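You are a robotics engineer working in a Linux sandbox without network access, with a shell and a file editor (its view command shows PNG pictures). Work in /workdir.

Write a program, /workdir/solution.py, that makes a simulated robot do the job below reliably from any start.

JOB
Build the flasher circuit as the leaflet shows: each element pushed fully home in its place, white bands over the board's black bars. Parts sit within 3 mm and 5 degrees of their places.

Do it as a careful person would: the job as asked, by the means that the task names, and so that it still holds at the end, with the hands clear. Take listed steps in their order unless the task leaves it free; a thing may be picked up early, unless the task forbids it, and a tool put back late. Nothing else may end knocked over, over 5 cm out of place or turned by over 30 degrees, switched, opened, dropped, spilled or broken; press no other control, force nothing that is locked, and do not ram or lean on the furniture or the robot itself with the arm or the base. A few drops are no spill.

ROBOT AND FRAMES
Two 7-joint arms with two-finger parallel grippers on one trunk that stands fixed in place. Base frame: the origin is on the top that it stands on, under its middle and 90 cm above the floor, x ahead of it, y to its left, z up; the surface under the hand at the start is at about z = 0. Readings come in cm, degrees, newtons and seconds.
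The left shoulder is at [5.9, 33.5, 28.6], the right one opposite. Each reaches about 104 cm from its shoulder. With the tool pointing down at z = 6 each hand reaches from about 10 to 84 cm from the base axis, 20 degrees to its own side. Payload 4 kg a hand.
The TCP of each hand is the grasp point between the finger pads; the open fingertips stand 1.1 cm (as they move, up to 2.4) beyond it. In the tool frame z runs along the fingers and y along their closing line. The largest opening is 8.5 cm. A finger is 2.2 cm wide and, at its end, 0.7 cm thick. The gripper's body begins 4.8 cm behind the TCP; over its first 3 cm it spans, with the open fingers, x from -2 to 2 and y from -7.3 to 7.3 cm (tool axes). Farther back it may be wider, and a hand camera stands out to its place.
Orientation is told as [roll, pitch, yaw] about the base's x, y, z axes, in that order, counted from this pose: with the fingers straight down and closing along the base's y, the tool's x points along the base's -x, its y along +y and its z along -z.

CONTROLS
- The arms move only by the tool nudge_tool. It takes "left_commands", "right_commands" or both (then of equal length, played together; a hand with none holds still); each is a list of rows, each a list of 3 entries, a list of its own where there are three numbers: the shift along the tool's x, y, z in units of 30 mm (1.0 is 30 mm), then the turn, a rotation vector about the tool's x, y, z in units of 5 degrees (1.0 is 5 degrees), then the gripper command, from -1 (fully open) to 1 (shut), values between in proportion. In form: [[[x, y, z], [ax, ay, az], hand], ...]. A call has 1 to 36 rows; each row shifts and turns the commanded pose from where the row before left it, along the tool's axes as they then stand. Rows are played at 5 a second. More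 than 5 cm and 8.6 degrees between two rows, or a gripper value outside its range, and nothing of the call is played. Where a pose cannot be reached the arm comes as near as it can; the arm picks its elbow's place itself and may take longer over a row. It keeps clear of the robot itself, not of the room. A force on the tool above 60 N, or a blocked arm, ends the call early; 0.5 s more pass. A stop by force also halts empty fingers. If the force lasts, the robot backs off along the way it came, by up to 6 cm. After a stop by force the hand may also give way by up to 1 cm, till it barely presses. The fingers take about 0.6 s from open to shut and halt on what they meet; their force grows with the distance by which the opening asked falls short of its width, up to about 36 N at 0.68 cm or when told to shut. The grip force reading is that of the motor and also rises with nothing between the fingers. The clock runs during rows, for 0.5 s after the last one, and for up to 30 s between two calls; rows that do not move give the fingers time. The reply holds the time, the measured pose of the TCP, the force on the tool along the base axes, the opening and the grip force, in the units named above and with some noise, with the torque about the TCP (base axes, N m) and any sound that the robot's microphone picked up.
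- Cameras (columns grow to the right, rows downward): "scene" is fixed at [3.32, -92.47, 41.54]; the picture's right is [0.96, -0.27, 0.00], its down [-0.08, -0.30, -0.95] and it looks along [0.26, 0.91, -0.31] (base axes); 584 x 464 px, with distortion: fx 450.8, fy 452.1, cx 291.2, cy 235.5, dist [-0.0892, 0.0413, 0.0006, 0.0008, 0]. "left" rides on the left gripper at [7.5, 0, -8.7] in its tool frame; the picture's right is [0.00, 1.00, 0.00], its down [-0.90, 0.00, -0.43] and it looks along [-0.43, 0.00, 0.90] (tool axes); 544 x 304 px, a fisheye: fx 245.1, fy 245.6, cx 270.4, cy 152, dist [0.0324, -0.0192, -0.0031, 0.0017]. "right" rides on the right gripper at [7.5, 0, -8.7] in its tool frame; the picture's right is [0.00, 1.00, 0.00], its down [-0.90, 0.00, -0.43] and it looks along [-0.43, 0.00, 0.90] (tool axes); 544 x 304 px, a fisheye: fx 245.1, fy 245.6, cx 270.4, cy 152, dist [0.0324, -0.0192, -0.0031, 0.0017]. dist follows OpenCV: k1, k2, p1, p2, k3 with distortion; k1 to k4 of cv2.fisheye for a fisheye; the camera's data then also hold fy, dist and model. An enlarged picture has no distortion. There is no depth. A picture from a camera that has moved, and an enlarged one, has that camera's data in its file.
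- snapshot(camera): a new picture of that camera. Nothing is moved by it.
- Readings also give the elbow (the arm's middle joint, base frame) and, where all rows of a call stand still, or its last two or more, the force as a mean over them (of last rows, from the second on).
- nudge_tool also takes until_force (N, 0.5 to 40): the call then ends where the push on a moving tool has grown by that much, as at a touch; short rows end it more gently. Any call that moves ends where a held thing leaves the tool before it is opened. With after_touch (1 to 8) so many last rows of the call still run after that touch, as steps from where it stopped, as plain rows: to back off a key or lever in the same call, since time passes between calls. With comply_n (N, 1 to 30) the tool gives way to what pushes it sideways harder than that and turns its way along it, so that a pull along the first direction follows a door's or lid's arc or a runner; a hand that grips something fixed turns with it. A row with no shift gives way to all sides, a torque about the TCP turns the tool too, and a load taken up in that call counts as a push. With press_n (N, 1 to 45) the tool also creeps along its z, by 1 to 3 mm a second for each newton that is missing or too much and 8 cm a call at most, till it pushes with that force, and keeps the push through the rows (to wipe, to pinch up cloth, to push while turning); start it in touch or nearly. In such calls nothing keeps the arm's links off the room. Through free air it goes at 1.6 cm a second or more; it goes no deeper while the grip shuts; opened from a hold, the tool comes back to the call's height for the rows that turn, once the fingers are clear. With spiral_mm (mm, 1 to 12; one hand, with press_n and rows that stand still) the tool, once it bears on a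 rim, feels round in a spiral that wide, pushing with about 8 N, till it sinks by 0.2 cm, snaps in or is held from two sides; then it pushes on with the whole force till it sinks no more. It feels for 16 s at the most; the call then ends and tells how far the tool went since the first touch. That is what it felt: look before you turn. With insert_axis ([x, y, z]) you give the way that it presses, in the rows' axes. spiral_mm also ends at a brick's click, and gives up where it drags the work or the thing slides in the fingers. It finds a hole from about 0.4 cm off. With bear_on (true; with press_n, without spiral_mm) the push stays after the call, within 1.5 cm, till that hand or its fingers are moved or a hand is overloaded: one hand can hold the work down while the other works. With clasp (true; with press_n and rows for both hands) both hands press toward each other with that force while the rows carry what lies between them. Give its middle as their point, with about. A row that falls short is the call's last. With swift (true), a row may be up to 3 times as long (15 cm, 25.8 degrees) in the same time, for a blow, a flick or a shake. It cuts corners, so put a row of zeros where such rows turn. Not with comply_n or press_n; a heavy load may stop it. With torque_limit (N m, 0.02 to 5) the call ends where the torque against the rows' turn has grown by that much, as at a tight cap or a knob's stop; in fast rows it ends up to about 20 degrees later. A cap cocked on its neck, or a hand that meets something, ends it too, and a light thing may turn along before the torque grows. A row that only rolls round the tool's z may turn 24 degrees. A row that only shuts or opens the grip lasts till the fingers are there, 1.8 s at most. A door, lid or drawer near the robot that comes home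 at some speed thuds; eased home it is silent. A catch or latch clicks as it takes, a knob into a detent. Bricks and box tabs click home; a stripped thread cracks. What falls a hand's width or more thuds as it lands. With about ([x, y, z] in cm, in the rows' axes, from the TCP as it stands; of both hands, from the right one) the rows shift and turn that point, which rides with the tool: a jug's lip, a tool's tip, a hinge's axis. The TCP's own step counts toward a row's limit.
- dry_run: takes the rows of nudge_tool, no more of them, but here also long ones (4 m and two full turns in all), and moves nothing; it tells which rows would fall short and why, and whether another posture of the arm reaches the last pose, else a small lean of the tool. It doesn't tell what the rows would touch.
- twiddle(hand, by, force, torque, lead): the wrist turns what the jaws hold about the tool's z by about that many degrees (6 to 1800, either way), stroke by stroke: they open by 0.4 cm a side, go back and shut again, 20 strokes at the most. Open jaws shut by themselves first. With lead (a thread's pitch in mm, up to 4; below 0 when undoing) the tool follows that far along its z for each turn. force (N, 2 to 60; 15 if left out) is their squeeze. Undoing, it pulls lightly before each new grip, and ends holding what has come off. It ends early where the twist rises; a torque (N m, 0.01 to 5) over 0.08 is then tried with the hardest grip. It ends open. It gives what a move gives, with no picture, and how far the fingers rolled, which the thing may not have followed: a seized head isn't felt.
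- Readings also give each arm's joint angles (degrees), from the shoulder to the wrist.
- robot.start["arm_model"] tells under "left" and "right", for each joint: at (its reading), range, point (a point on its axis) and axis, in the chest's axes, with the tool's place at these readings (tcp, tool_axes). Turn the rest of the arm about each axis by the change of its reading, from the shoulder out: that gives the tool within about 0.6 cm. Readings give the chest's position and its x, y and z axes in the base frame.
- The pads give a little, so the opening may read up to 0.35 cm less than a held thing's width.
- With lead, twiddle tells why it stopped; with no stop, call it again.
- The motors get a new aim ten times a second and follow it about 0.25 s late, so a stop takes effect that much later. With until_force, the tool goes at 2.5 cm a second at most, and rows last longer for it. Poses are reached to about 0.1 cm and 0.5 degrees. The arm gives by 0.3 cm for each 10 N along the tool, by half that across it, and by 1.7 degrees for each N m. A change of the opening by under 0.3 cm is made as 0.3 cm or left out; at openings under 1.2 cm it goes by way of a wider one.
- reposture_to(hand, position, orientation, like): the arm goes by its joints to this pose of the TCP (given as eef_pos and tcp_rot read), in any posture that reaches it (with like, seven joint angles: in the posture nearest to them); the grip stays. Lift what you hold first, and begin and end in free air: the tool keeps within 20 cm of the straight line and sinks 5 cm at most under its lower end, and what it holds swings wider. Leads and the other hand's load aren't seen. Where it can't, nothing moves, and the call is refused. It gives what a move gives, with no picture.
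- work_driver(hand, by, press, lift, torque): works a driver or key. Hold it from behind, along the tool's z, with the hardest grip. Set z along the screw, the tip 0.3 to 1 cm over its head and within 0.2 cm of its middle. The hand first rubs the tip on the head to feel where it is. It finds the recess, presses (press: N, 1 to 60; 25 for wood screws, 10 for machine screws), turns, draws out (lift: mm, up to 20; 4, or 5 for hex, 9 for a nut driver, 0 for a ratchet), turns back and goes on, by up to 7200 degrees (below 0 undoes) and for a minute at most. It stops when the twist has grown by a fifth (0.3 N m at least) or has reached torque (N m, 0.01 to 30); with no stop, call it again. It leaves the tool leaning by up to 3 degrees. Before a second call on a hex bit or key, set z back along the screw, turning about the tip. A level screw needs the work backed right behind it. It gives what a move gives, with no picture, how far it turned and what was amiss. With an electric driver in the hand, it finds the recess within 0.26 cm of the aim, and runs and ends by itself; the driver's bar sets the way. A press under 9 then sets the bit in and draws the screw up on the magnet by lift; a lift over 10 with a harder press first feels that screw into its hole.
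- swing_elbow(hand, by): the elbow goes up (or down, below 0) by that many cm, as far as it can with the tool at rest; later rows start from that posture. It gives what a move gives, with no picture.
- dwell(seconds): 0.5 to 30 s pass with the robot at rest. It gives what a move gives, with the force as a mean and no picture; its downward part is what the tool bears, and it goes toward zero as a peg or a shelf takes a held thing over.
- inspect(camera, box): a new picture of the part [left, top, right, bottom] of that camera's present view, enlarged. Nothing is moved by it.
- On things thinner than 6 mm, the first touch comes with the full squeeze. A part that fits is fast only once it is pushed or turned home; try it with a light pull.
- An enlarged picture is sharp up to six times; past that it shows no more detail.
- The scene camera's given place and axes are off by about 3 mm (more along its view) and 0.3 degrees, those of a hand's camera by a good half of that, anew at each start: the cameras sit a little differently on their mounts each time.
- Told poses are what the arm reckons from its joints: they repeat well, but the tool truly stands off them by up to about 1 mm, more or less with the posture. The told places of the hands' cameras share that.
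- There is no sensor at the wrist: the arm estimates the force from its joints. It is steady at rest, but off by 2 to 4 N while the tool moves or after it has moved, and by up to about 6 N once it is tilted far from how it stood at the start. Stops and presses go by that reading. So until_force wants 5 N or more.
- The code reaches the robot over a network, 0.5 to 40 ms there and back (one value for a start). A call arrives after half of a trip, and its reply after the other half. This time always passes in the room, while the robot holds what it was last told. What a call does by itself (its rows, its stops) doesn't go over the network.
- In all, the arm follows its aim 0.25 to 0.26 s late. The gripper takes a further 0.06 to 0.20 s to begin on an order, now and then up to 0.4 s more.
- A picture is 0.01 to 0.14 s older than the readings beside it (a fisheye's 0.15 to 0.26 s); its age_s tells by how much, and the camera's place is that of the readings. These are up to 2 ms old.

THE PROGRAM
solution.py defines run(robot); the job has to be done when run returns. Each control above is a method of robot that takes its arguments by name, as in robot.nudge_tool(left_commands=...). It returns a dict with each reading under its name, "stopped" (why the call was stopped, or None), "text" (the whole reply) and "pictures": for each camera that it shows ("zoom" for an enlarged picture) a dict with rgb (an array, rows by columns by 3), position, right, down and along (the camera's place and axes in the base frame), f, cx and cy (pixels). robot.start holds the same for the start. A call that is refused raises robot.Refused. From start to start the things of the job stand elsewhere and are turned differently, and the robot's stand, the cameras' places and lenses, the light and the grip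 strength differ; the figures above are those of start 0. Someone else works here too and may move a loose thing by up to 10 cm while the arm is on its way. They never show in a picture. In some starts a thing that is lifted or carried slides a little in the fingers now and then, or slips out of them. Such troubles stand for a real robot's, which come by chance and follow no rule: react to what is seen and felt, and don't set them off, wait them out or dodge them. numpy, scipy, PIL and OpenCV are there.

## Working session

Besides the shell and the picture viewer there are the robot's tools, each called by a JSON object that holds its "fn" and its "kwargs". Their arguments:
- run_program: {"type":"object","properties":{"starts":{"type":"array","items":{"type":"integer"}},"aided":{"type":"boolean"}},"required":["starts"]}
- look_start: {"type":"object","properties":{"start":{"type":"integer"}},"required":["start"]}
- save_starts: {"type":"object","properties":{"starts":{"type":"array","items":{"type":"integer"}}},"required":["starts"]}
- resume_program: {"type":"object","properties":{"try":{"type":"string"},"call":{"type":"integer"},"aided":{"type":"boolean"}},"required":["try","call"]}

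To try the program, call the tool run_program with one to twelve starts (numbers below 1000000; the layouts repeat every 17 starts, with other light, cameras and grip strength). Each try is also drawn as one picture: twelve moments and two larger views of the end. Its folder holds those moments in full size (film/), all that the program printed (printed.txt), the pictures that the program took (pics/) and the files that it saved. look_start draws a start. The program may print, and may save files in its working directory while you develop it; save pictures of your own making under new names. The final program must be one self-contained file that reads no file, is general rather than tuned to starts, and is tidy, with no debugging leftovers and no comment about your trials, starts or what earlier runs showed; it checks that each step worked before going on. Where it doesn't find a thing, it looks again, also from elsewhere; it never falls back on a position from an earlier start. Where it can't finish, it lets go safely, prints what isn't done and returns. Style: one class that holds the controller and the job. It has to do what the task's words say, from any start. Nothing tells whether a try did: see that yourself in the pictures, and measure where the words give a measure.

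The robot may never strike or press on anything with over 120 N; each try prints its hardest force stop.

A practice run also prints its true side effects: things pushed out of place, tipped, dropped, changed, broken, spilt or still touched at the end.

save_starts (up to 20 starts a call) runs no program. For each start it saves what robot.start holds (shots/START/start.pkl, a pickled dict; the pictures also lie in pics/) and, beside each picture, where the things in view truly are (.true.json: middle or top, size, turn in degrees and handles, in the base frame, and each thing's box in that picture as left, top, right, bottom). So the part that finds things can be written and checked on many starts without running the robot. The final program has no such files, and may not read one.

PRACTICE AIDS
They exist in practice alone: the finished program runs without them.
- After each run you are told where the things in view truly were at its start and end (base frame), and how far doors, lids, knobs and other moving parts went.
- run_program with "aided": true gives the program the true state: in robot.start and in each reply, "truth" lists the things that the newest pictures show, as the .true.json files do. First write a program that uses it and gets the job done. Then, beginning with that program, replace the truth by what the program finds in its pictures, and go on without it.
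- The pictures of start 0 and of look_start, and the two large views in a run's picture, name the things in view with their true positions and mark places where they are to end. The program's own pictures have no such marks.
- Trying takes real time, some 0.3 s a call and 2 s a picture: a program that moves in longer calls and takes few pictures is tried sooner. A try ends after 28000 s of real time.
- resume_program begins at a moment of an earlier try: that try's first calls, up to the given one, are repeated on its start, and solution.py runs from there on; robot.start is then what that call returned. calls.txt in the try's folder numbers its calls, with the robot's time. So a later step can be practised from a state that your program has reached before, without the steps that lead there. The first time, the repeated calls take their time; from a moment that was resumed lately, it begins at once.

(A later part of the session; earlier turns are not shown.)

{"fn": "run_program", "kwargs": {"starts": [42,43,46,47,48,49,34,35,37,38,39,40], "aided": true}}

```text
start 42: the program ran to its end; ended at 2300 s after 1301 calls; force stops 0; side effects: none; picture: runs/014_start42/film.png
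truly, at the start (base frame, cm): plug-in transistor middle [39.1, 50.3, 2.0], turned 166.0 degrees; plug-in transistor middle [43.6, -17.1, 1.9], turned -14.0 degrees; plug-in capacitor middle [48.4, 11.5, 0.9], turned -7.0 degrees; plug-in capacitor middle [58.6, -19.0, 0.9], turned 142.0 degrees; yellow resistor middle [54.9, 47.2, 0.9], turned -100.0 degrees; yellow resistor middle [48.9, -0.9, 0.9], turned 92.0 degrees; blue resistor middle [53.3, 40.5, 0.9], turned -33.0 degrees; blue resistor middle [11.9, -3.2, 0.9], turned -102.0 degrees; red lamp module middle [49.1, 22.3, 0.9], turned -94.0 degrees; green lamp module middle [34.5, -16.8, 0.9], turned -97.0 degrees; bridging plug middle [14.1, 11.0, 0.9], turned -159.0 degrees; bridging plug middle [11.7, -11.2, 0.9], turned 134.0 degrees; bridging plug middle [21.7, 34.3, 0.9], turned -82.0 degrees; plug-in fuse middle [15.5, 36.8, 0.9], turned -17.0 degrees; plug-in diode middle [39.3, -7.1, 2.5], turned 0.0 degrees; plug-in switch middle [32.7, 50.0, 0.9], turned 78.0 degrees
truly, at the end (base frame, cm): plug-in transistor middle [29.7, 21.5, 3.0], turned -90.0 degrees; plug-in transistor middle [29.6, 1.3, 3.0], turned -90.0 degrees; plug-in capacitor middle [33.8, 16.4, 3.0], turned -90.0 degrees; plug-in capacitor middle [33.8, 4.4, 3.1], turned 90.0 degrees; yellow resistor middle [36.7, 20.5, 3.0], turned 0.0 degrees; yellow resistor middle [36.6, 0.3, 3.0], turned 180.0 degrees; blue resistor middle [41.0, 12.6, 3.0], turned 180.0 degrees; blue resistor middle [41.0, 8.2, 3.0], turned 0.0 degrees; red lamp module middle [41.1, 20.5, 3.3], turned 180.0 degrees; green lamp module middle [41.0, 0.3, 3.3], turned 180.0 degrees; bridging plug middle [30.5, 8.2, 2.7], turned 0.0 degrees; bridging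 plug middle [25.9, 24.3, 2.7], turned 90.0 degrees; bridging plug middle [30.5, 12.6, 2.7], turned 0.0 degrees; plug-in fuse middle [15.5, 36.8, 0.9], turned -17.0 degrees; plug-in diode middle [2.1, -6.5, 0.9], turned -155.0 degrees; plug-in switch middle [26.8, -2.5, 3.1], turned -37.0 degrees
ne 404, in line
    return self.play(hand, between(self.aim[hand], goal, step), **options)
           ~~~~~~~~~^^^^^^^^^^^^^^^^^^^^^^^^^^^^^^^^^^^^^^^^^^^^^^^^^^^^^^
  File "solution.py", line 395, in play
    self.state = self.robot.nudge_tool(**{hand + "_commands": rows[first:first + 36]}, **options)
                 ~~~~~~~~~~~~~~~~~~~~~^^^^^^^^^^^^^^^^^^^^^^^^^^^^^^^^^^^^^^^^^^^^^^^^^^^^^^^^^^^
  File "solution.py", line 1886, in call
    if r.get('time', 0) > LIMIT: raise RuntimeError('time limit')
                                 ^^^^^^^^^^^^^^^^^^^^^^^^^^^^^^^^
RuntimeError: time limit

start 43: the program ran to its end; ended at 2300 s after 1270 calls; force stops 0; side effects: none; picture: runs/014_start43/film.png
truly, at the start (base frame, cm): plug-in transistor middle [51.5, 12.3, 1.8], turned 89.0 degrees; plug-in transistor middle [54.4, -33.3, 2.0], turned 96.0 degrees; plug-in capacitor middle [14.3, 3.9, 0.9], turned 66.0 degrees; plug-in capacitor middle [49.6, -20.3, 0.9], turned 62.0 degrees; yellow resistor middle [40.2, 30.0, 0.9], turned 33.0 degrees; yellow resistor middle [16.2, -10.9, 0.9], turned -83.0 degrees; blue resistor middle [21.0, 7.8, 0.9], turned -63.0 degrees; blue resistor middle [41.8, -37.0, 0.9], turned -166.0 degrees; red lamp module middle [56.7, 25.3, 0.9], turned 173.0 degrees; green lamp module middle [17.9, -36.6, 0.9], turned 32.0 degrees; bridging plug middle [17.3, -27.4, 0.9], turned -61.0 degrees; bridging plug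 middle [15.0, -17.8, 0.9], turned -116.0 degrees; bridging plug middle [14.3, 24.1, 0.9], turned -144.0 degrees; plug-in fuse middle [18.2, -5.1, 0.9], turned -101.0 degrees; plug-in diode middle [49.1, -10.2, 0.9], turned 146.0 degrees; plug-in switch middle [27.7, 31.2, 0.9], turned 107.0 degrees
truly, at the end (base frame, cm): plug-in transistor middle [29.7, -18.9, 3.0], turned -89.0 degrees; plug-in transistor middle [29.5, 1.3, 3.1], turned -89.0 degrees; plug-in capacitor middle [33.9, -15.7, 3.0], turned 91.0 degrees; plug-in capacitor middle [33.7, -3.8, 3.0], turned -89.0 degrees; yellow resistor middle [36.5, 0.4, 3.1], turned -179.0 degrees; yellow resistor middle [36.8, -19.7, 3.0], turned 1.0 degrees; blue resistor middle [41.0, -11.8, 3.0], turned 1.0 degrees; blue resistor middle [41.0, -7.4, 3.0], turned 1.0 degrees; red lamp module middle [40.9, 0.5, 3.3], turned -179.0 degrees; green lamp module middle [41.1, -19.7, 3.3], turned -179.0 degrees; bridging plug middle [30.4, -12.0, 2.7], turned -179.0 degrees; bridging plug middle [25.6, 4.1, 2.7], turned 91.0 degrees; bridging plug middle [30.4, -7.6, 2.7], turned 1.0 degrees; plug-in fuse middle [32.0, 6.5, 3.0], turned -179.0 degrees; plug-in diode middle [36.4, 6.6, 3.0], turned 1.0 degrees; plug-in switch middle [40.8, 6.7, 3.0], turned 1.0 degrees

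start 46: the program ran to its end; ended at 2301 s after 1315 calls; force stops 0; side effects: none; picture: runs/014_start46/film.png
truly, at the start (base frame, cm): plug-in transistor middle [47.1, 42.9, 2.3], turned 48.0 degrees; plug-in transistor middle [47.8, -13.5, 2.5], turned -1.0 degrees; plug-in capacitor middle [57.6, 42.9, 0.9], turned 179.0 degrees; plug-in capacitor middle [53.2, -12.6, 0.9], turned 47.0 degrees; yellow resistor middle [26.6, 45.8, 0.9], turned -31.0 degrees; yellow resistor middle [49.6, 6.7, 0.9], turned -118.0 degrees; blue resistor middle [7.1, 19.0, 0.9], turned 92.0 degrees; blue resistor middle [18.1, 20.8, 0.9], turned 2.0 degrees; red lamp module middle [37.6, 45.6, 0.9], turned -137.0 degrees; green lamp module middle [10.1, -10.3, 0.9], turned -152.0 degrees; bridging plug middle [16.5, -7.7, 0.9], turned 101.0 degrees; bridging plug middle [41.6, -13.3, 2.2], turned -1.0 degrees; bridging plug middle [49.7, 15.5, 0.9], turned 103.0 degrees; plug-in fuse middle [15.3, 41.8, 0.9], turned -87.0 degrees; plug-in diode middle [48.9, -0.5, 0.9], turned 62.0 degrees; plug-in switch middle [31.6, 44.3, 0.9], turned 33.0 degrees
truly, at the end (base frame, cm): plug-in transistor middle [29.7, 21.5, 3.0], turned -90.0 degrees; plug-in transistor middle [29.7, 1.3, 3.0], turned -90.0 degrees; plug-in capacitor middle [33.9, 16.4, 3.0], turned -90.0 degrees; plug-in capacitor middle [33.9, 4.4, 3.0], turned 90.0 degrees; yellow resistor middle [36.7, 20.5, 3.0], turned 180.0 degrees; yellow resistor middle [36.7, 0.3, 3.0], turned 180.0 degrees; blue resistor middle [41.1, 12.6, 3.0], turned 180.0 degrees; blue resistor middle [41.1, 8.2, 3.0], turned 0.0 degrees; red lamp module middle [41.1, 20.5, 3.3], turned 180.0 degrees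; green lamp module middle [41.1, 0.3, 3.3], turned 180.0 degrees; bridging plug middle [16.8, 12.9, 0.9], turned -179.0 degrees; bridging plug middle [30.5, 12.6, 2.7], turned 0.0 degrees; bridging plug middle [30.5, 8.2, 2.7], turned 0.0 degrees; plug-in fuse middle [15.3, 41.8, 0.9], turned -87.0 degrees; plug-in diode middle [48.9, -0.5, 0.9], turned 62.0 degrees; plug-in switch middle [31.6, 44.3, 0.9], turned 33.0 degrees
olution.py", line 1451, in grab
    self.play(hand, [plan.hover, plan.tool @ shift(z=-4)], rest=1)
    ~~~~~~~~~^^^^^^^^^^^^^^^^^^^^^^^^^^^^^^^^^^^^^^^^^^^^^^^^^^^^^
  File "solution.py", line 395, in play
    self.state = self.robot.nudge_tool(**{hand + "_commands": rows[first:first + 36]}, **options)
                 ~~~~~~~~~~~~~~~~~~~~~^^^^^^^^^^^^^^^^^^^^^^^^^^^^^^^^^^^^^^^^^^^^^^^^^^^^^^^^^^^
  File "solution.py", line 1886, in call
    if r.get('time', 0) > LIMIT: raise RuntimeError('time limit')
                                 ^^^^^^^^^^^^^^^^^^^^^^^^^^^^^^^^
RuntimeError: time limit

start 47: the program ran to its end; ended at 2300 s after 1195 calls; force stops 0; side effects: none; picture: runs/014_start47/film.png
truly, at the start (base frame, cm): plug-in transistor middle [23.3, 32.3, 2.0], turned -56.0 degrees; plug-in transistor middle [13.6, -19.0, 1.8], turned 38.0 degrees; plug-in capacitor middle [11.8, 24.6, 0.9], turned 71.0 degrees; plug-in capacitor middle [22.9, -31.9, 0.9], turned -9.0 degrees; yellow resistor middle [7.8, 14.9, 0.9], turned -74.0 degrees; yellow resistor middle [45.4, -4.8, 0.9], turned 101.0 degrees; blue resistor middle [11.8, 2.0, 0.9], turned -13.0 degrees; blue resistor middle [47.3, -25.5, 0.9], turned -2.0 degrees; red lamp module middle [12.0, -7.7, 0.9], turned 3.0 degrees; green lamp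 module middle [54.5, -30.0, 0.9], turned 152.0 degrees; bridging plug middle [45.0, -13.5, 0.9], turned 101.0 degrees; bridging plug middle [31.8, -31.3, 0.9], turned 70.0 degrees; bridging plug middle [42.7, 32.9, 0.9], turned -32.0 degrees; plug-in fuse middle [14.6, 8.8, 0.9], turned 107.0 degrees; plug-in diode middle [44.2, 2.1, 0.9], turned 142.0 degrees; plug-in switch middle [44.5, 13.3, 0.9], turned -28.0 degrees
truly, at the end (base frame, cm): plug-in transistor middle [24.4, 6.5, 3.0], turned -90.0 degrees; plug-in transistor middle [24.5, -13.7, 3.0], turned -90.0 degrees; plug-in capacitor middle [28.7, -10.6, 3.0], turned 90.0 degrees; plug-in capacitor middle [28.7, 1.4, 3.0], turned -90.0 degrees; yellow resistor middle [31.4, 5.6, 3.0], turned 0.0 degrees; yellow resistor middle [31.5, -14.6, 3.0], turned -180.0 degrees; blue resistor middle [35.9, -2.4, 3.0], turned 0.0 degrees; blue resistor middle [6.6, 26.5, 0.9], turned 115.0 degrees; red lamp module middle [35.9, 5.6, 3.3], turned -180.0 degrees; green lamp module middle [35.9, -14.6, 3.3], turned -180.0 degrees; bridging plug middle [20.6, 9.3, 2.7], turned 90.0 degrees; bridging plug middle [25.3, -6.8, 2.7], turned -180.0 degrees; bridging plug middle [25.3, -2.4, 2.7], turned -180.0 degrees; plug-in fuse middle [27.1, 11.7, 3.0], turned 0.0 degrees; plug-in diode middle [31.5, 11.7, 3.0], turned 0.0 degrees; plug-in switch middle [35.8, 11.7, 3.1], turned 0.0 degrees
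                  ~~~~~~~~~~~~~~^^^^^^^^^^^^^^^^^^^^^
  File "solution.py", line 520, in travel
    self.play(hand, poses, rest=2)
    ~~~~~~~~~^^^^^^^^^^^^^^^^^^^^^
  File "solution.py", line 395, in play
    self.state = self.robot.nudge_tool(**{hand + "_commands": rows[first:first + 36]}, **options)
                 ~~~~~~~~~~~~~~~~~~~~~^^^^^^^^^^^^^^^^^^^^^^^^^^^^^^^^^^^^^^^^^^^^^^^^^^^^^^^^^^^
  File "solution.py", line 1886, in call
    if r.get('time', 0) > LIMIT: raise RuntimeError('time limit')
                                 ^^^^^^^^^^^^^^^^^^^^^^^^^^^^^^^^
RuntimeError: time limit

start 48: the program ran to its end; ended at 1972 s after 1134 calls; force stops 0; side effects: flasher switch15 is still touched; picture: runs/014_start48/film.png
truly, at the start (base frame, cm): plug-in transistor middle [19.6, 39.7, 2.0], turned 76.0 degrees; plug-in transistor middle [49.6, 13.8, 2.0], turned 128.0 degrees; plug-in capacitor middle [34.6, 49.9, 0.9], turned 172.0 degrees; plug-in capacitor middle [10.8, 12.0, 0.9], turned -108.0 degrees; yellow resistor middle [12.3, 23.1, 0.9], turned -124.0 degrees; yellow resistor middle [55.0, -13.2, 0.9], turned -68.0 degrees; blue resistor middle [48.8, 46.5, 0.9], turned -90.0 degrees; blue resistor middle [13.5, -9.0, 0.9], turned -160.0 degrees; red lamp module middle [48.9, 21.1, 0.9], turned -126.0 degrees; green lamp module middle [49.2, -2.5, 0.9], turned 50.0 degrees; bridging plug middle [41.1, -17.2, 0.9], turned -155.0 degrees; bridging plug middle [37.7, -3.8, 1.4], turned 0.0 degrees; bridging plug middle [19.4, 8.0, 0.9], turned 145.0 degrees; plug-in fuse middle [18.9, 26.8, 0.9], turned 75.0 degrees; plug-in diode middle [48.4, 4.1, 0.9], turned -89.0 degrees; plug-in switch middle [48.8, 30.0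, 0.9], turned 82.0 degrees
truly, at the end (base frame, cm): plug-in transistor middle [29.6, 1.3, 3.0], turned -90.0 degrees; plug-in transistor middle [29.5, 21.4, 3.0], turned -90.0 degrees; plug-in capacitor middle [33.7, 16.4, 3.0], turned -90.0 degrees; plug-in capacitor middle [33.8, 4.4, 3.0], turned 90.0 degrees; yellow resistor middle [36.5, 20.5, 3.0], turned -180.0 degrees; yellow resistor middle [36.6, 0.3, 3.0], turned 0.0 degrees; blue resistor middle [40.9, 12.6, 3.0], turned -180.0 degrees; blue resistor middle [41.0, 8.2, 3.0], turned 0.0 degrees; red lamp module middle [40.9, 20.6, 3.3], turned -180.0 degrees; green lamp module middle [41.0, 0.4, 3.3], turned -180.0 degrees; bridging plug middle [30.3, 12.6, 2.7], turned -180.0 degrees; bridging plug middle [25.7, 24.3, 2.7], turned -90.0 degrees; bridging plug middle [30.3, 8.2, 2.8], turned 0.0 degrees; plug-in fuse middle [18.9, 26.8, 0.9], turned 75.0 degrees; plug-in diode middle [48.4, 4.3, 0.9], turned -89.0 degrees; plug-in switch middle [48.7, 30.1, 8.9], turned 83.0 degrees

    ~~~~~~~~~^^^^^^^^^^^^^^^^^^^^^
  File "solution.py", line 395, in play
    self.state = self.robot.nudge_tool(**{hand + "_commands": rows[first:first + 36]}, **options)
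                 ~~~~~~~~~~~~~~~~~~~~~^^^^^^^^^^^^^^^^^^^^^^^^^^^^^^^^^^^^^^^^^^^^^^^^^^^^^^^^^^^
  File "solution.py", line 1882, in call
    try: r = f(**kw)
             ~^^^^^^
           ~~~~~~~~~~~~^^
Refused: the rows must be a list of 1 to 36 entries

start 49: the program ran to its end; ended at 1730 s after 940 calls; force stops 0; side effects: none; picture: runs/014_start49/film.png
truly, at the start (base frame, cm): plug-in transistor middle [54.5, 24.7, 2.0], turned 28.0 degrees; plug-in transistor middle [27.2, -37.1, 2.2], turned -161.0 degrees; plug-in capacitor middle [51.0, 11.6, 0.9], turned -25.0 degrees; plug-in capacitor middle [15.2, -11.6, 0.9], turned -101.0 degrees; yellow resistor middle [34.2, 24.2, 0.9], turned -101.0 degrees; yellow resistor middle [49.7, -3.9, 0.9], turned 119.0 degrees; blue resistor middle [14.6, 0.1, 0.9], turned -173.0 degrees; blue resistor middle [35.2, -36.9, 0.9], turned -21.0 degrees; red lamp module middle [28.9, 30.2, 0.9], turned 44.0 degrees; green lamp module middle [19.4, -18.6, 0.9], turned -22.0 degrees; bridging plug middle [52.5, -31.6, 0.9], turned -87.0 degrees; bridging plug middle [50.9, -23.3, 0.9], turned -88.0 degrees; bridging plug middle [20.1, 4.4, 0.9], turned 108.0 degrees; plug-in fuse middle [16.4, 12.1, 0.9], turned -40.0 degrees; plug-in diode middle [38.2, -26.9, 2.5], turned -1.0 degrees; plug-in switch middle [42.2, 27.3, 0.9], turned -113.0 degrees
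truly, at the end (base frame, cm): plug-in transistor middle [29.7, 1.5, 3.0], turned -90.0 degrees; plug-in transistor middle [29.7, -18.7, 3.0], turned -90.0 degrees; plug-in capacitor middle [33.9, -3.6, 3.0], turned -90.0 degrees; plug-in capacitor middle [33.9, -15.6, 3.0], turned 90.0 degrees; yellow resistor middle [36.7, 0.5, 3.0], turned 0.0 degrees; yellow resistor middle [36.7, -19.7, 3.0], turned 180.0 degrees; blue resistor middle [41.1, -11.8, 3.0], turned 0.0 degrees; blue resistor middle [41.1, -7.4, 3.0], turned 180.0 degrees; red lamp module middle [41.1, 0.5, 3.3], turned 180.0 degrees; green lamp module middle [41.1, -19.7, 3.3], turned 180.0 degrees; bridging plug middle [25.9, 4.3, 2.7], turned -90.0 degrees; bridging plug middle [30.5, -7.4, 2.8], turned 0.0 degrees; bridging plug middle [30.5, -11.8, 2.7], turned 0.0 degrees; plug-in fuse middle [32.3, 6.7, 3.0], turned 0.0 degrees; plug-in diode middle [36.7, 6.7, 3.0], turned 0.0 degrees; plug-in switch middle [41.1, 6.7, 3.0], turned 180.0 degrees

start 34: the program ran to its end; ended at 2301 s after 1273 calls; force stops 1, the hardest at 60 N; side effects: none; picture: runs/014_start34/film.png
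truly, at the start (base frame, cm): plug-in transistor middle [42.3, 24.6, 2.0], turned -122.0 degrees; plug-in transistor middle [58.7, -33.3, 2.0], turned 161.0 degrees; plug-in capacitor middle [18.4, 28.4, 0.9], turned -51.0 degrees; plug-in capacitor middle [39.0, -36.5, 0.9], turned -82.0 degrees; yellow resistor middle [16.9, 7.2, 0.9], turned -44.0 degrees; yellow resistor middle [48.1, -37.6, 0.9], turned -136.0 degrees; blue resistor middle [54.8, 23.0, 0.9], turned 91.0 degrees; blue resistor middle [17.9, -12.7, 0.9], turned 60.0 degrees; red lamp module middle [16.5, -5.3, 0.9], turned 171.0 degrees; green lamp module middle [16.1, -21.2, 0.9], turned -131.0 degrees; bridging plug middle [24.0, -34.1, 2.2], turned 131.0 degrees; bridging plug middle [49.4, -8.0, 0.9], turned -38.0 degrees; bridging plug middle [9.6, 15.7, 0.9], turned 46.0 degrees; plug-in fuse middle [36.6, 28.3, 0.9], turned -96.0 degrees; plug-in diode middle [51.4, -26.2, 0.9], turned -79.0 degrees; plug-in switch middle [28.5, 30.7, 0.9], turned 22.0 degrees
truly, at the end (base frame, cm): plug-in transistor middle [29.7, -18.7, 3.0], turned -90.0 degrees; plug-in transistor middle [29.7, 1.5, 3.0], turned -90.0 degrees; plug-in capacitor middle [33.9, -3.6, 3.0], turned -90.0 degrees; plug-in capacitor middle [33.9, -15.6, 3.0], turned 90.0 degrees; yellow resistor middle [36.7, 0.6, 3.0], turned 0.0 degrees; yellow resistor middle [36.7, -19.6, 3.0], turned -180.0 degrees; blue resistor middle [41.1, -7.4, 3.0], turned -180.0 degrees; blue resistor middle [41.1, -11.8, 3.0], turned 0.0 degrees; red lamp module middle [41.1, 0.6, 3.3], turned -180.0 degrees; green lamp module middle [17.6, 3.4, 0.9], turned 86.0 degrees; bridging plug middle [30.5, -11.8, 2.7], turned -180.0 degrees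; bridging plug middle [30.5, -7.4, 2.7], turned 0.0 degrees; bridging plug middle [25.9, 4.3, 2.7], turned 90.0 degrees; plug-in fuse middle [32.3, 6.7, 3.0], turned -180.0 degrees; plug-in diode middle [36.7, 6.7, 3.0], turned 0.0 degrees; plug-in switch middle [41.1, 6.7, 3.0], turned 0.0 degrees
                  ~~~~~~~~~~~~~~^^^^^^^^^^^^^^^^^^^^^
  File "solution.py", line 520, in travel
    self.play(hand, poses, rest=2)
    ~~~~~~~~~^^^^^^^^^^^^^^^^^^^^^
  File "solution.py", line 395, in play
    self.state = self.robot.nudge_tool(**{hand + "_commands": rows[first:first + 36]}, **options)
                 ~~~~~~~~~~~~~~~~~~~~~^^^^^^^^^^^^^^^^^^^^^^^^^^^^^^^^^^^^^^^^^^^^^^^^^^^^^^^^^^^
  File "solution.py", line 1886, in call
    if r.get('time', 0) > LIMIT: raise RuntimeError('time limit')
                                 ^^^^^^^^^^^^^^^^^^^^^^^^^^^^^^^^
RuntimeError: time limit

start 35: the program ran to its end; ended at 1730 s after 957 calls; force stops 0; side effects: none; picture: runs/014_start35/film.png
truly, at the start (base frame, cm): plug-in transistor middle [57.7, 22.1, 2.0], turned -31.0 degrees; plug-in transistor middle [46.0, -33.4, 2.5], turned 4.0 degrees; plug-in capacitor middle [28.4, 31.7, 0.9], turned -154.0 degrees; plug-in capacitor middle [49.0, -19.3, 0.9], turned 104.0 degrees; yellow resistor middle [49.9, -7.9, 0.9], turned -52.0 degrees; yellow resistor middle [57.2, -36.6, 0.9], turned -165.0 degrees; blue resistor middle [15.6, -2.5, 0.9], turned -106.0 degrees; blue resistor middle [19.7, -9.7, 0.9], turned -2.0 degrees; red lamp module middle [14.4, 24.9, 0.9], turned 100.0 degrees; green lamp module middle [11.0, -14.7, 0.9], turned -52.0 degrees; bridging plug middle [20.7, -21.6, 0.9], turned -107.0 degrees; bridging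 plug middle [39.8, -33.9, 2.2], turned 4.0 degrees; bridging plug middle [15.4, 3.7, 0.9], turned 28.0 degrees; plug-in fuse middle [48.7, 27.7, 0.9], turned -89.0 degrees; plug-in diode middle [11.5, -22.4, 0.9], turned -84.0 degrees; plug-in switch middle [48.9, 0.9, 0.9], turned -6.0 degrees
truly, at the end (base frame, cm): plug-in transistor middle [29.7, 1.5, 3.0], turned -90.0 degrees; plug-in transistor middle [29.6, -18.7, 3.0], turned -90.0 degrees; plug-in capacitor middle [33.9, -3.6, 3.0], turned -90.0 degrees; plug-in capacitor middle [33.9, -15.6, 3.0], turned 90.0 degrees; yellow resistor middle [36.7, -19.7, 3.0], turned 180.0 degrees; yellow resistor middle [36.7, 0.5, 3.0], turned 0.0 degrees; blue resistor middle [41.1, -7.4, 3.0], turned 180.0 degrees; blue resistor middle [41.0, -11.8, 3.0], turned 180.0 degrees; red lamp module middle [41.1, 0.5, 3.3], turned 180.0 degrees; green lamp module middle [41.0, -19.7, 3.3], turned 180.0 degrees; bridging plug middle [30.5, -11.8, 2.7], turned 0.0 degrees; bridging plug middle [30.4, -7.4, 2.7], turned 180.0 degrees; bridging plug middle [25.9, 4.3, 2.7], turned 90.0 degrees; plug-in fuse middle [32.3, 6.7, 3.0], turned 180.0 degrees; plug-in diode middle [36.7, 6.7, 3.0], turned 0.0 degrees; plug-in switch middle [41.1, 6.7, 3.0], turned 0.0 degrees

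start 37: the program ran to its end; ended at 2303 s after 1307 calls; force stops 0; side effects: flasher diode14 is still touched; picture: runs/014_start37/film.png
truly, at the start (base frame, cm): plug-in transistor middle [47.4, 32.2, 2.0], turned 75.0 degrees; plug-in transistor middle [17.6, -27.7, 2.0], turned -171.0 degrees; plug-in capacitor middle [44.2, 25.5, 0.9], turned 37.0 degrees; plug-in capacitor middle [33.1, -27.1, 2.5], turned 0.0 degrees; yellow resistor middle [15.0, 28.4, 0.9], turned 44.0 degrees; yellow resistor middle [18.4, -35.0, 0.9], turned 96.0 degrees; blue resistor middle [16.9, 0.4, 0.9], turned 104.0 degrees; blue resistor middle [53.3, -35.5, 0.9], turned 10.0 degrees; red lamp module middle [12.8, 15.8, 0.9], turned 38.0 degrees; green lamp module middle [42.9, -36.7, 0.9], turned 86.0 degrees; bridging plug middle [15.5, -19.5, 0.9], turned -72.0 degrees; bridging plug middle [34.2, -36.4, 0.9], turned -176.0 degrees; bridging plug middle [28.5, 27.4, 0.9], turned 168.0 degrees; plug-in fuse middle [39.1, 13.8, 2.5], turned 2.0 degrees; plug-in diode middle [17.2, -6.9, 0.9], turned -127.0 degrees; plug-in switch middle [45.3, 14.0, 2.5], turned 1.0 degrees
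truly, at the end (base frame, cm): plug-in transistor middle [29.7, 1.5, 3.0], turned -90.0 degrees; plug-in transistor middle [29.6, -18.7, 3.0], turned -90.0 degrees; plug-in capacitor middle [33.9, -3.6, 3.0], turned -90.0 degrees; plug-in capacitor middle [33.8, -15.6, 3.1], turned 90.0 degrees; yellow resistor middle [36.6, -19.7, 3.0], turned 180.0 degrees; yellow resistor middle [36.7, 0.5, 3.0], turned 0.0 degrees; blue resistor middle [41.0, -7.4, 3.0], turned 0.0 degrees; blue resistor middle [41.1, -11.8, 3.0], turned 180.0 degrees; red lamp module middle [41.1, 0.5, 3.3], turned 180.0 degrees; green lamp module middle [30.3, 2.1, 5.9], turned -43.0 degrees; bridging plug middle [25.9, 4.3, 2.7], turned 90.0 degrees; bridging plug middle [30.5, -7.4, 2.7], turned 180.0 degrees; bridging plug middle [30.5, -11.8, 2.7], turned 0.0 degrees; plug-in fuse middle [39.1, 13.8, 2.5], turned 2.0 degrees; plug-in diode middle [32.0, 0.5, 12.5], turned 0.0 degrees; plug-in switch middle [41.1, 6.7, 3.0], turned 0.0 degrees
                  ~~~~~~~~~~~~~~^^^^^^^^^^^^^^^^^^^^^
  File "solution.py", line 520, in travel
    self.play(hand, poses, rest=2)
    ~~~~~~~~~^^^^^^^^^^^^^^^^^^^^^
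  File "solution.py", line 395, in play
    self.state = self.robot.nudge_tool(**{hand + "_commands": rows[first:first + 36]}, **options)
                 ~~~~~~~~~~~~~~~~~~~~~^^^^^^^^^^^^^^^^^^^^^^^^^^^^^^^^^^^^^^^^^^^^^^^^^^^^^^^^^^^
  File "solution.py", line 1886, in call
    if r.get('time', 0) > LIMIT: raise RuntimeError('time limit')
                                 ^^^^^^^^^^^^^^^^^^^^^^^^^^^^^^^^
RuntimeError: time limit

start 38: the program ran to its end; ended at 1899 s after 1012 calls; force stops 0; side effects: none; picture: runs/014_start38/film.png
truly, at the start (base frame, cm): plug-in transistor middle [20.8, 26.3, 2.0], turned 176.0 degrees; plug-in transistor middle [59.7, -36.8, 2.0], turned -93.0 degrees; plug-in capacitor middle [35.2, 29.0, 0.9], turned -42.0 degrees; plug-in capacitor middle [18.7, -24.9, 0.9], turned -105.0 degrees; yellow resistor middle [60.3, 22.4, 0.9], turned 152.0 degrees; yellow resistor middle [31.2, -36.6, 0.9], turned 82.0 degrees; blue resistor middle [13.1, 4.9, 0.9], turned 108.0 degrees; blue resistor middle [50.1, -21.1, 0.9], turned -148.0 degrees; red lamp module middle [18.2, -11.6, 0.9], turned -74.0 degrees; green lamp module middle [5.7, -19.7, 0.9], turned -33.0 degrees; bridging plug middle [38.0, -36.6, 0.9], turned -1.0 degrees; bridging plug middle [11.3, -10.9, 0.9], turned 101.0 degrees; bridging plug middle [17.6, 12.8, 0.9], turned -17.0 degrees; plug-in fuse middle [53.1, 25.2, 0.9], turned 31.0 degrees; plug-in diode middle [21.6, -30.8, 0.9], turned -168.0 degrees; plug-in switch middle [50.3, 1.5, 0.9], turned 121.0 degrees
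truly, at the end (base frame, cm): plug-in transistor middle [29.5, -18.7, 3.0], turned -90.0 degrees; plug-in transistor middle [29.6, 1.5, 3.1], turned -90.0 degrees; plug-in capacitor middle [33.8, -3.6, 3.0], turned -90.0 degrees; plug-in capacitor middle [33.7, -15.6, 3.0], turned 90.0 degrees; yellow resistor middle [68.1, 18.9, 0.9], turned 152.0 degrees; yellow resistor middle [36.6, 0.5, 3.0], turned 0.0 degrees; blue resistor middle [40.9, -11.8, 3.0], turned 0.0 degrees; blue resistor middle [41.0, -7.4, 3.0], turned 0.0 degrees; red lamp module middle [40.9, 0.5, 3.3], turned 180.0 degrees; green lamp module middle [40.9, -19.7, 3.3], turned 180.0 degrees; bridging plug middle [30.3, -7.4, 2.7], turned 0.0 degrees; bridging plug middle [30.4, -11.8, 2.8], turned 180.0 degrees; bridging plug middle [25.8, 4.3, 2.7], turned 90.0 degrees; plug-in fuse middle [32.2, 6.7, 3.0], turned 180.0 degrees; plug-in diode middle [36.6, 6.7, 3.0], turned 0.0 degrees; plug-in switch middle [41.0, 6.7, 3.0], turned 180.0 degrees
Not done: the yellow resistor at (2.0, -13.2) on the board.

start 39: the program ran to its end; ended at 2300 s after 1242 calls; force stops 0; side effects: none; picture: runs/014_start39/film.png
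truly, at the start (base frame, cm): plug-in transistor middle [45.5, 34.3, 2.5], turned 0.0 degrees; plug-in transistor middle [56.3, -16.5, 2.0], turned 93.0 degrees; plug-in capacitor middle [39.5, 39.2, 0.9], turned 160.0 degrees; plug-in capacitor middle [29.6, -21.7, 0.9], turned -173.0 degrees; yellow resistor middle [11.7, 24.8, 0.9], turned 26.0 degrees; yellow resistor middle [48.7, 17.1, 0.9], turned 119.0 degrees; blue resistor middle [14.7, 31.3, 0.9], turned 85.0 degrees; blue resistor middle [50.7, 1.2, 0.9], turned -94.0 degrees; red lamp module middle [38.4, 47.2, 0.9], turned -136.0 degrees; green lamp module middle [17.6, -20.3, 0.9], turned -74.0 degrees; bridging plug middle [16.4, 3.0, 0.9], turned -63.0 degrees; bridging plug middle [44.9, -22.2, 0.9], turned -172.0 degrees; bridging plug middle [32.3, 39.7, 0.9], turned -36.0 degrees; plug-in fuse middle [50.3, 23.9, 0.9], turned 174.0 degrees; plug-in diode middle [50.2, -4.4, 0.9], turned -81.0 degrees; plug-in switch middle [56.9, 39.8, 0.9], turned 108.0 degrees
truly, at the end (base frame, cm): plug-in transistor middle [29.7, -3.7, 3.0], turned -90.0 degrees; plug-in transistor middle [29.7, 16.5, 3.0], turned -90.0 degrees; plug-in capacitor middle [33.9, -0.6, 3.0], turned 90.0 degrees; plug-in capacitor middle [33.9, 11.4, 3.0], turned -90.0 degrees; yellow resistor middle [36.7, -4.6, 3.0], turned 0.0 degrees; yellow resistor middle [36.7, 15.6, 3.0], turned 0.0 degrees; blue resistor middle [41.1, 3.2, 3.0], turned 0.0 degrees; blue resistor middle [41.1, 7.6, 3.0], turned 180.0 degrees; red lamp module middle [41.1, 15.6, 3.3], turned 180.0 degrees; green lamp module middle [41.1, -4.6, 3.3], turned 180.0 degrees; bridging plug middle [30.5, 3.2, 2.7], turned 0.0 degrees; bridging plug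 middle [30.5, 7.6, 2.7], turned 180.0 degrees; bridging plug middle [25.9, 19.3, 2.8], turned 90.0 degrees; plug-in fuse middle [50.3, 23.9, 0.9], turned 174.0 degrees; plug-in diode middle [50.2, -4.4, 0.9], turned -81.0 degrees; plug-in switch middle [16.7, 12.6, 0.9], turned -175.0 degrees
^^^^^^^^^^^^^^^^^
  File "solution.py", line 412, in settle
    self.play(hand, [self.aim[hand] @ miss], rest=1)
    ~~~~~~~~~^^^^^^^^^^^^^^^^^^^^^^^^^^^^^^^^^^^^^^^
  File "solution.py", line 395, in play
    self.state = self.robot.nudge_tool(**{hand + "_commands": rows[first:first + 36]}, **options)
                 ~~~~~~~~~~~~~~~~~~~~~^^^^^^^^^^^^^^^^^^^^^^^^^^^^^^^^^^^^^^^^^^^^^^^^^^^^^^^^^^^
  File "solution.py", line 1886, in call
    if r.get('time', 0) > LIMIT: raise RuntimeError('time limit')
                                 ^^^^^^^^^^^^^^^^^^^^^^^^^^^^^^^^
RuntimeError: time limit

start 40: the program ran to its end; ended at 2302 s after 1277 calls; force stops 1, the hardest at 60 N; side effects: flasher fuse13 is still touched; picture: runs/014_start40/film.png
truly, at the start (base frame, cm): plug-in transistor middle [45.0, 46.6, 2.0], turned -74.0 degrees; plug-in transistor middle [45.5, -12.3, 2.5], turned 0.0 degrees; plug-in capacitor middle [50.2, 14.0, 0.9], turned 6.0 degrees; plug-in capacitor middle [49.7, 4.7, 0.9], turned -116.0 degrees; yellow resistor middle [52.6, 38.7, 0.9], turned -170.0 degrees; yellow resistor middle [37.4, -16.6, 0.9], turned 93.0 degrees; blue resistor middle [16.9, 25.4, 0.9], turned -133.0 degrees; blue resistor middle [57.2, -16.4, 0.9], turned -102.0 degrees; red lamp module middle [17.7, 41.7, 0.9], turned -72.0 degrees; green lamp module middle [12.7, -10.4, 0.9], turned 164.0 degrees; bridging plug middle [15.2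, 0.0, 0.9], turned -76.0 degrees; bridging plug middle [19.6, 11.0, 0.9], turned 179.0 degrees; bridging plug middle [53.3, 44.9, 0.9], turned 80.0 degrees; plug-in fuse middle [34.5, 47.3, 0.9], turned -101.0 degrees; plug-in diode middle [12.0, 6.8, 0.9], turned -77.0 degrees; plug-in switch middle [49.4, 28.7, 0.9], turned 79.0 degrees
truly, at the end (base frame, cm): plug-in transistor middle [29.7, 21.5, 3.0], turned -90.0 degrees; plug-in transistor middle [29.6, 1.3, 3.0], turned -90.0 degrees; plug-in capacitor middle [33.8, 4.4, 3.0], turned 90.0 degrees; plug-in capacitor middle [33.9, 16.4, 3.0], turned -90.0 degrees; yellow resistor middle [36.7, 20.5, 3.0], turned 0.0 degrees; yellow resistor middle [36.6, 0.3, 3.0], turned 180.0 degrees; blue resistor middle [41.1, 12.5, 3.0], turned 0.0 degrees; blue resistor middle [41.0, 8.1, 3.0], turned 0.0 degrees; red lamp module middle [41.1, 20.5, 3.3], turned 180.0 degrees; green lamp module middle [41.0, 0.3, 3.3], turned 180.0 degrees; bridging plug middle [30.5, 12.6, 2.7], turned 180.0 degrees; bridging plug middle [30.4, 8.2, 2.7], turned 0.0 degrees; bridging plug middle [25.9, 24.3, 2.7], turned 90.0 degrees; plug-in fuse middle [34.3, 26.5, 9.1], turned 180.0 degrees; plug-in diode middle [36.7, 26.7, 3.0], turned 0.0 degrees; plug-in switch middle [41.1, 26.6, 3.0], turned 180.0 degrees
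                  ~~~~~~~~~~~~~~^^^^^^^^^^^^^^^^^^^^^
  File "solution.py", line 520, in travel
    self.play(hand, poses, rest=2)
    ~~~~~~~~~^^^^^^^^^^^^^^^^^^^^^
  File "solution.py", line 395, in play
    self.state = self.robot.nudge_tool(**{hand + "_commands": rows[first:first + 36]}, **options)
                 ~~~~~~~~~~~~~~~~~~~~~^^^^^^^^^^^^^^^^^^^^^^^^^^^^^^^^^^^^^^^^^^^^^^^^^^^^^^^^^^^
  File "solution.py", line 1886, in call
    if r.get('time', 0) > LIMIT: raise RuntimeError('time limit')
                                 ^^^^^^^^^^^^^^^^^^^^^^^^^^^^^^^^
RuntimeError: time limit
```

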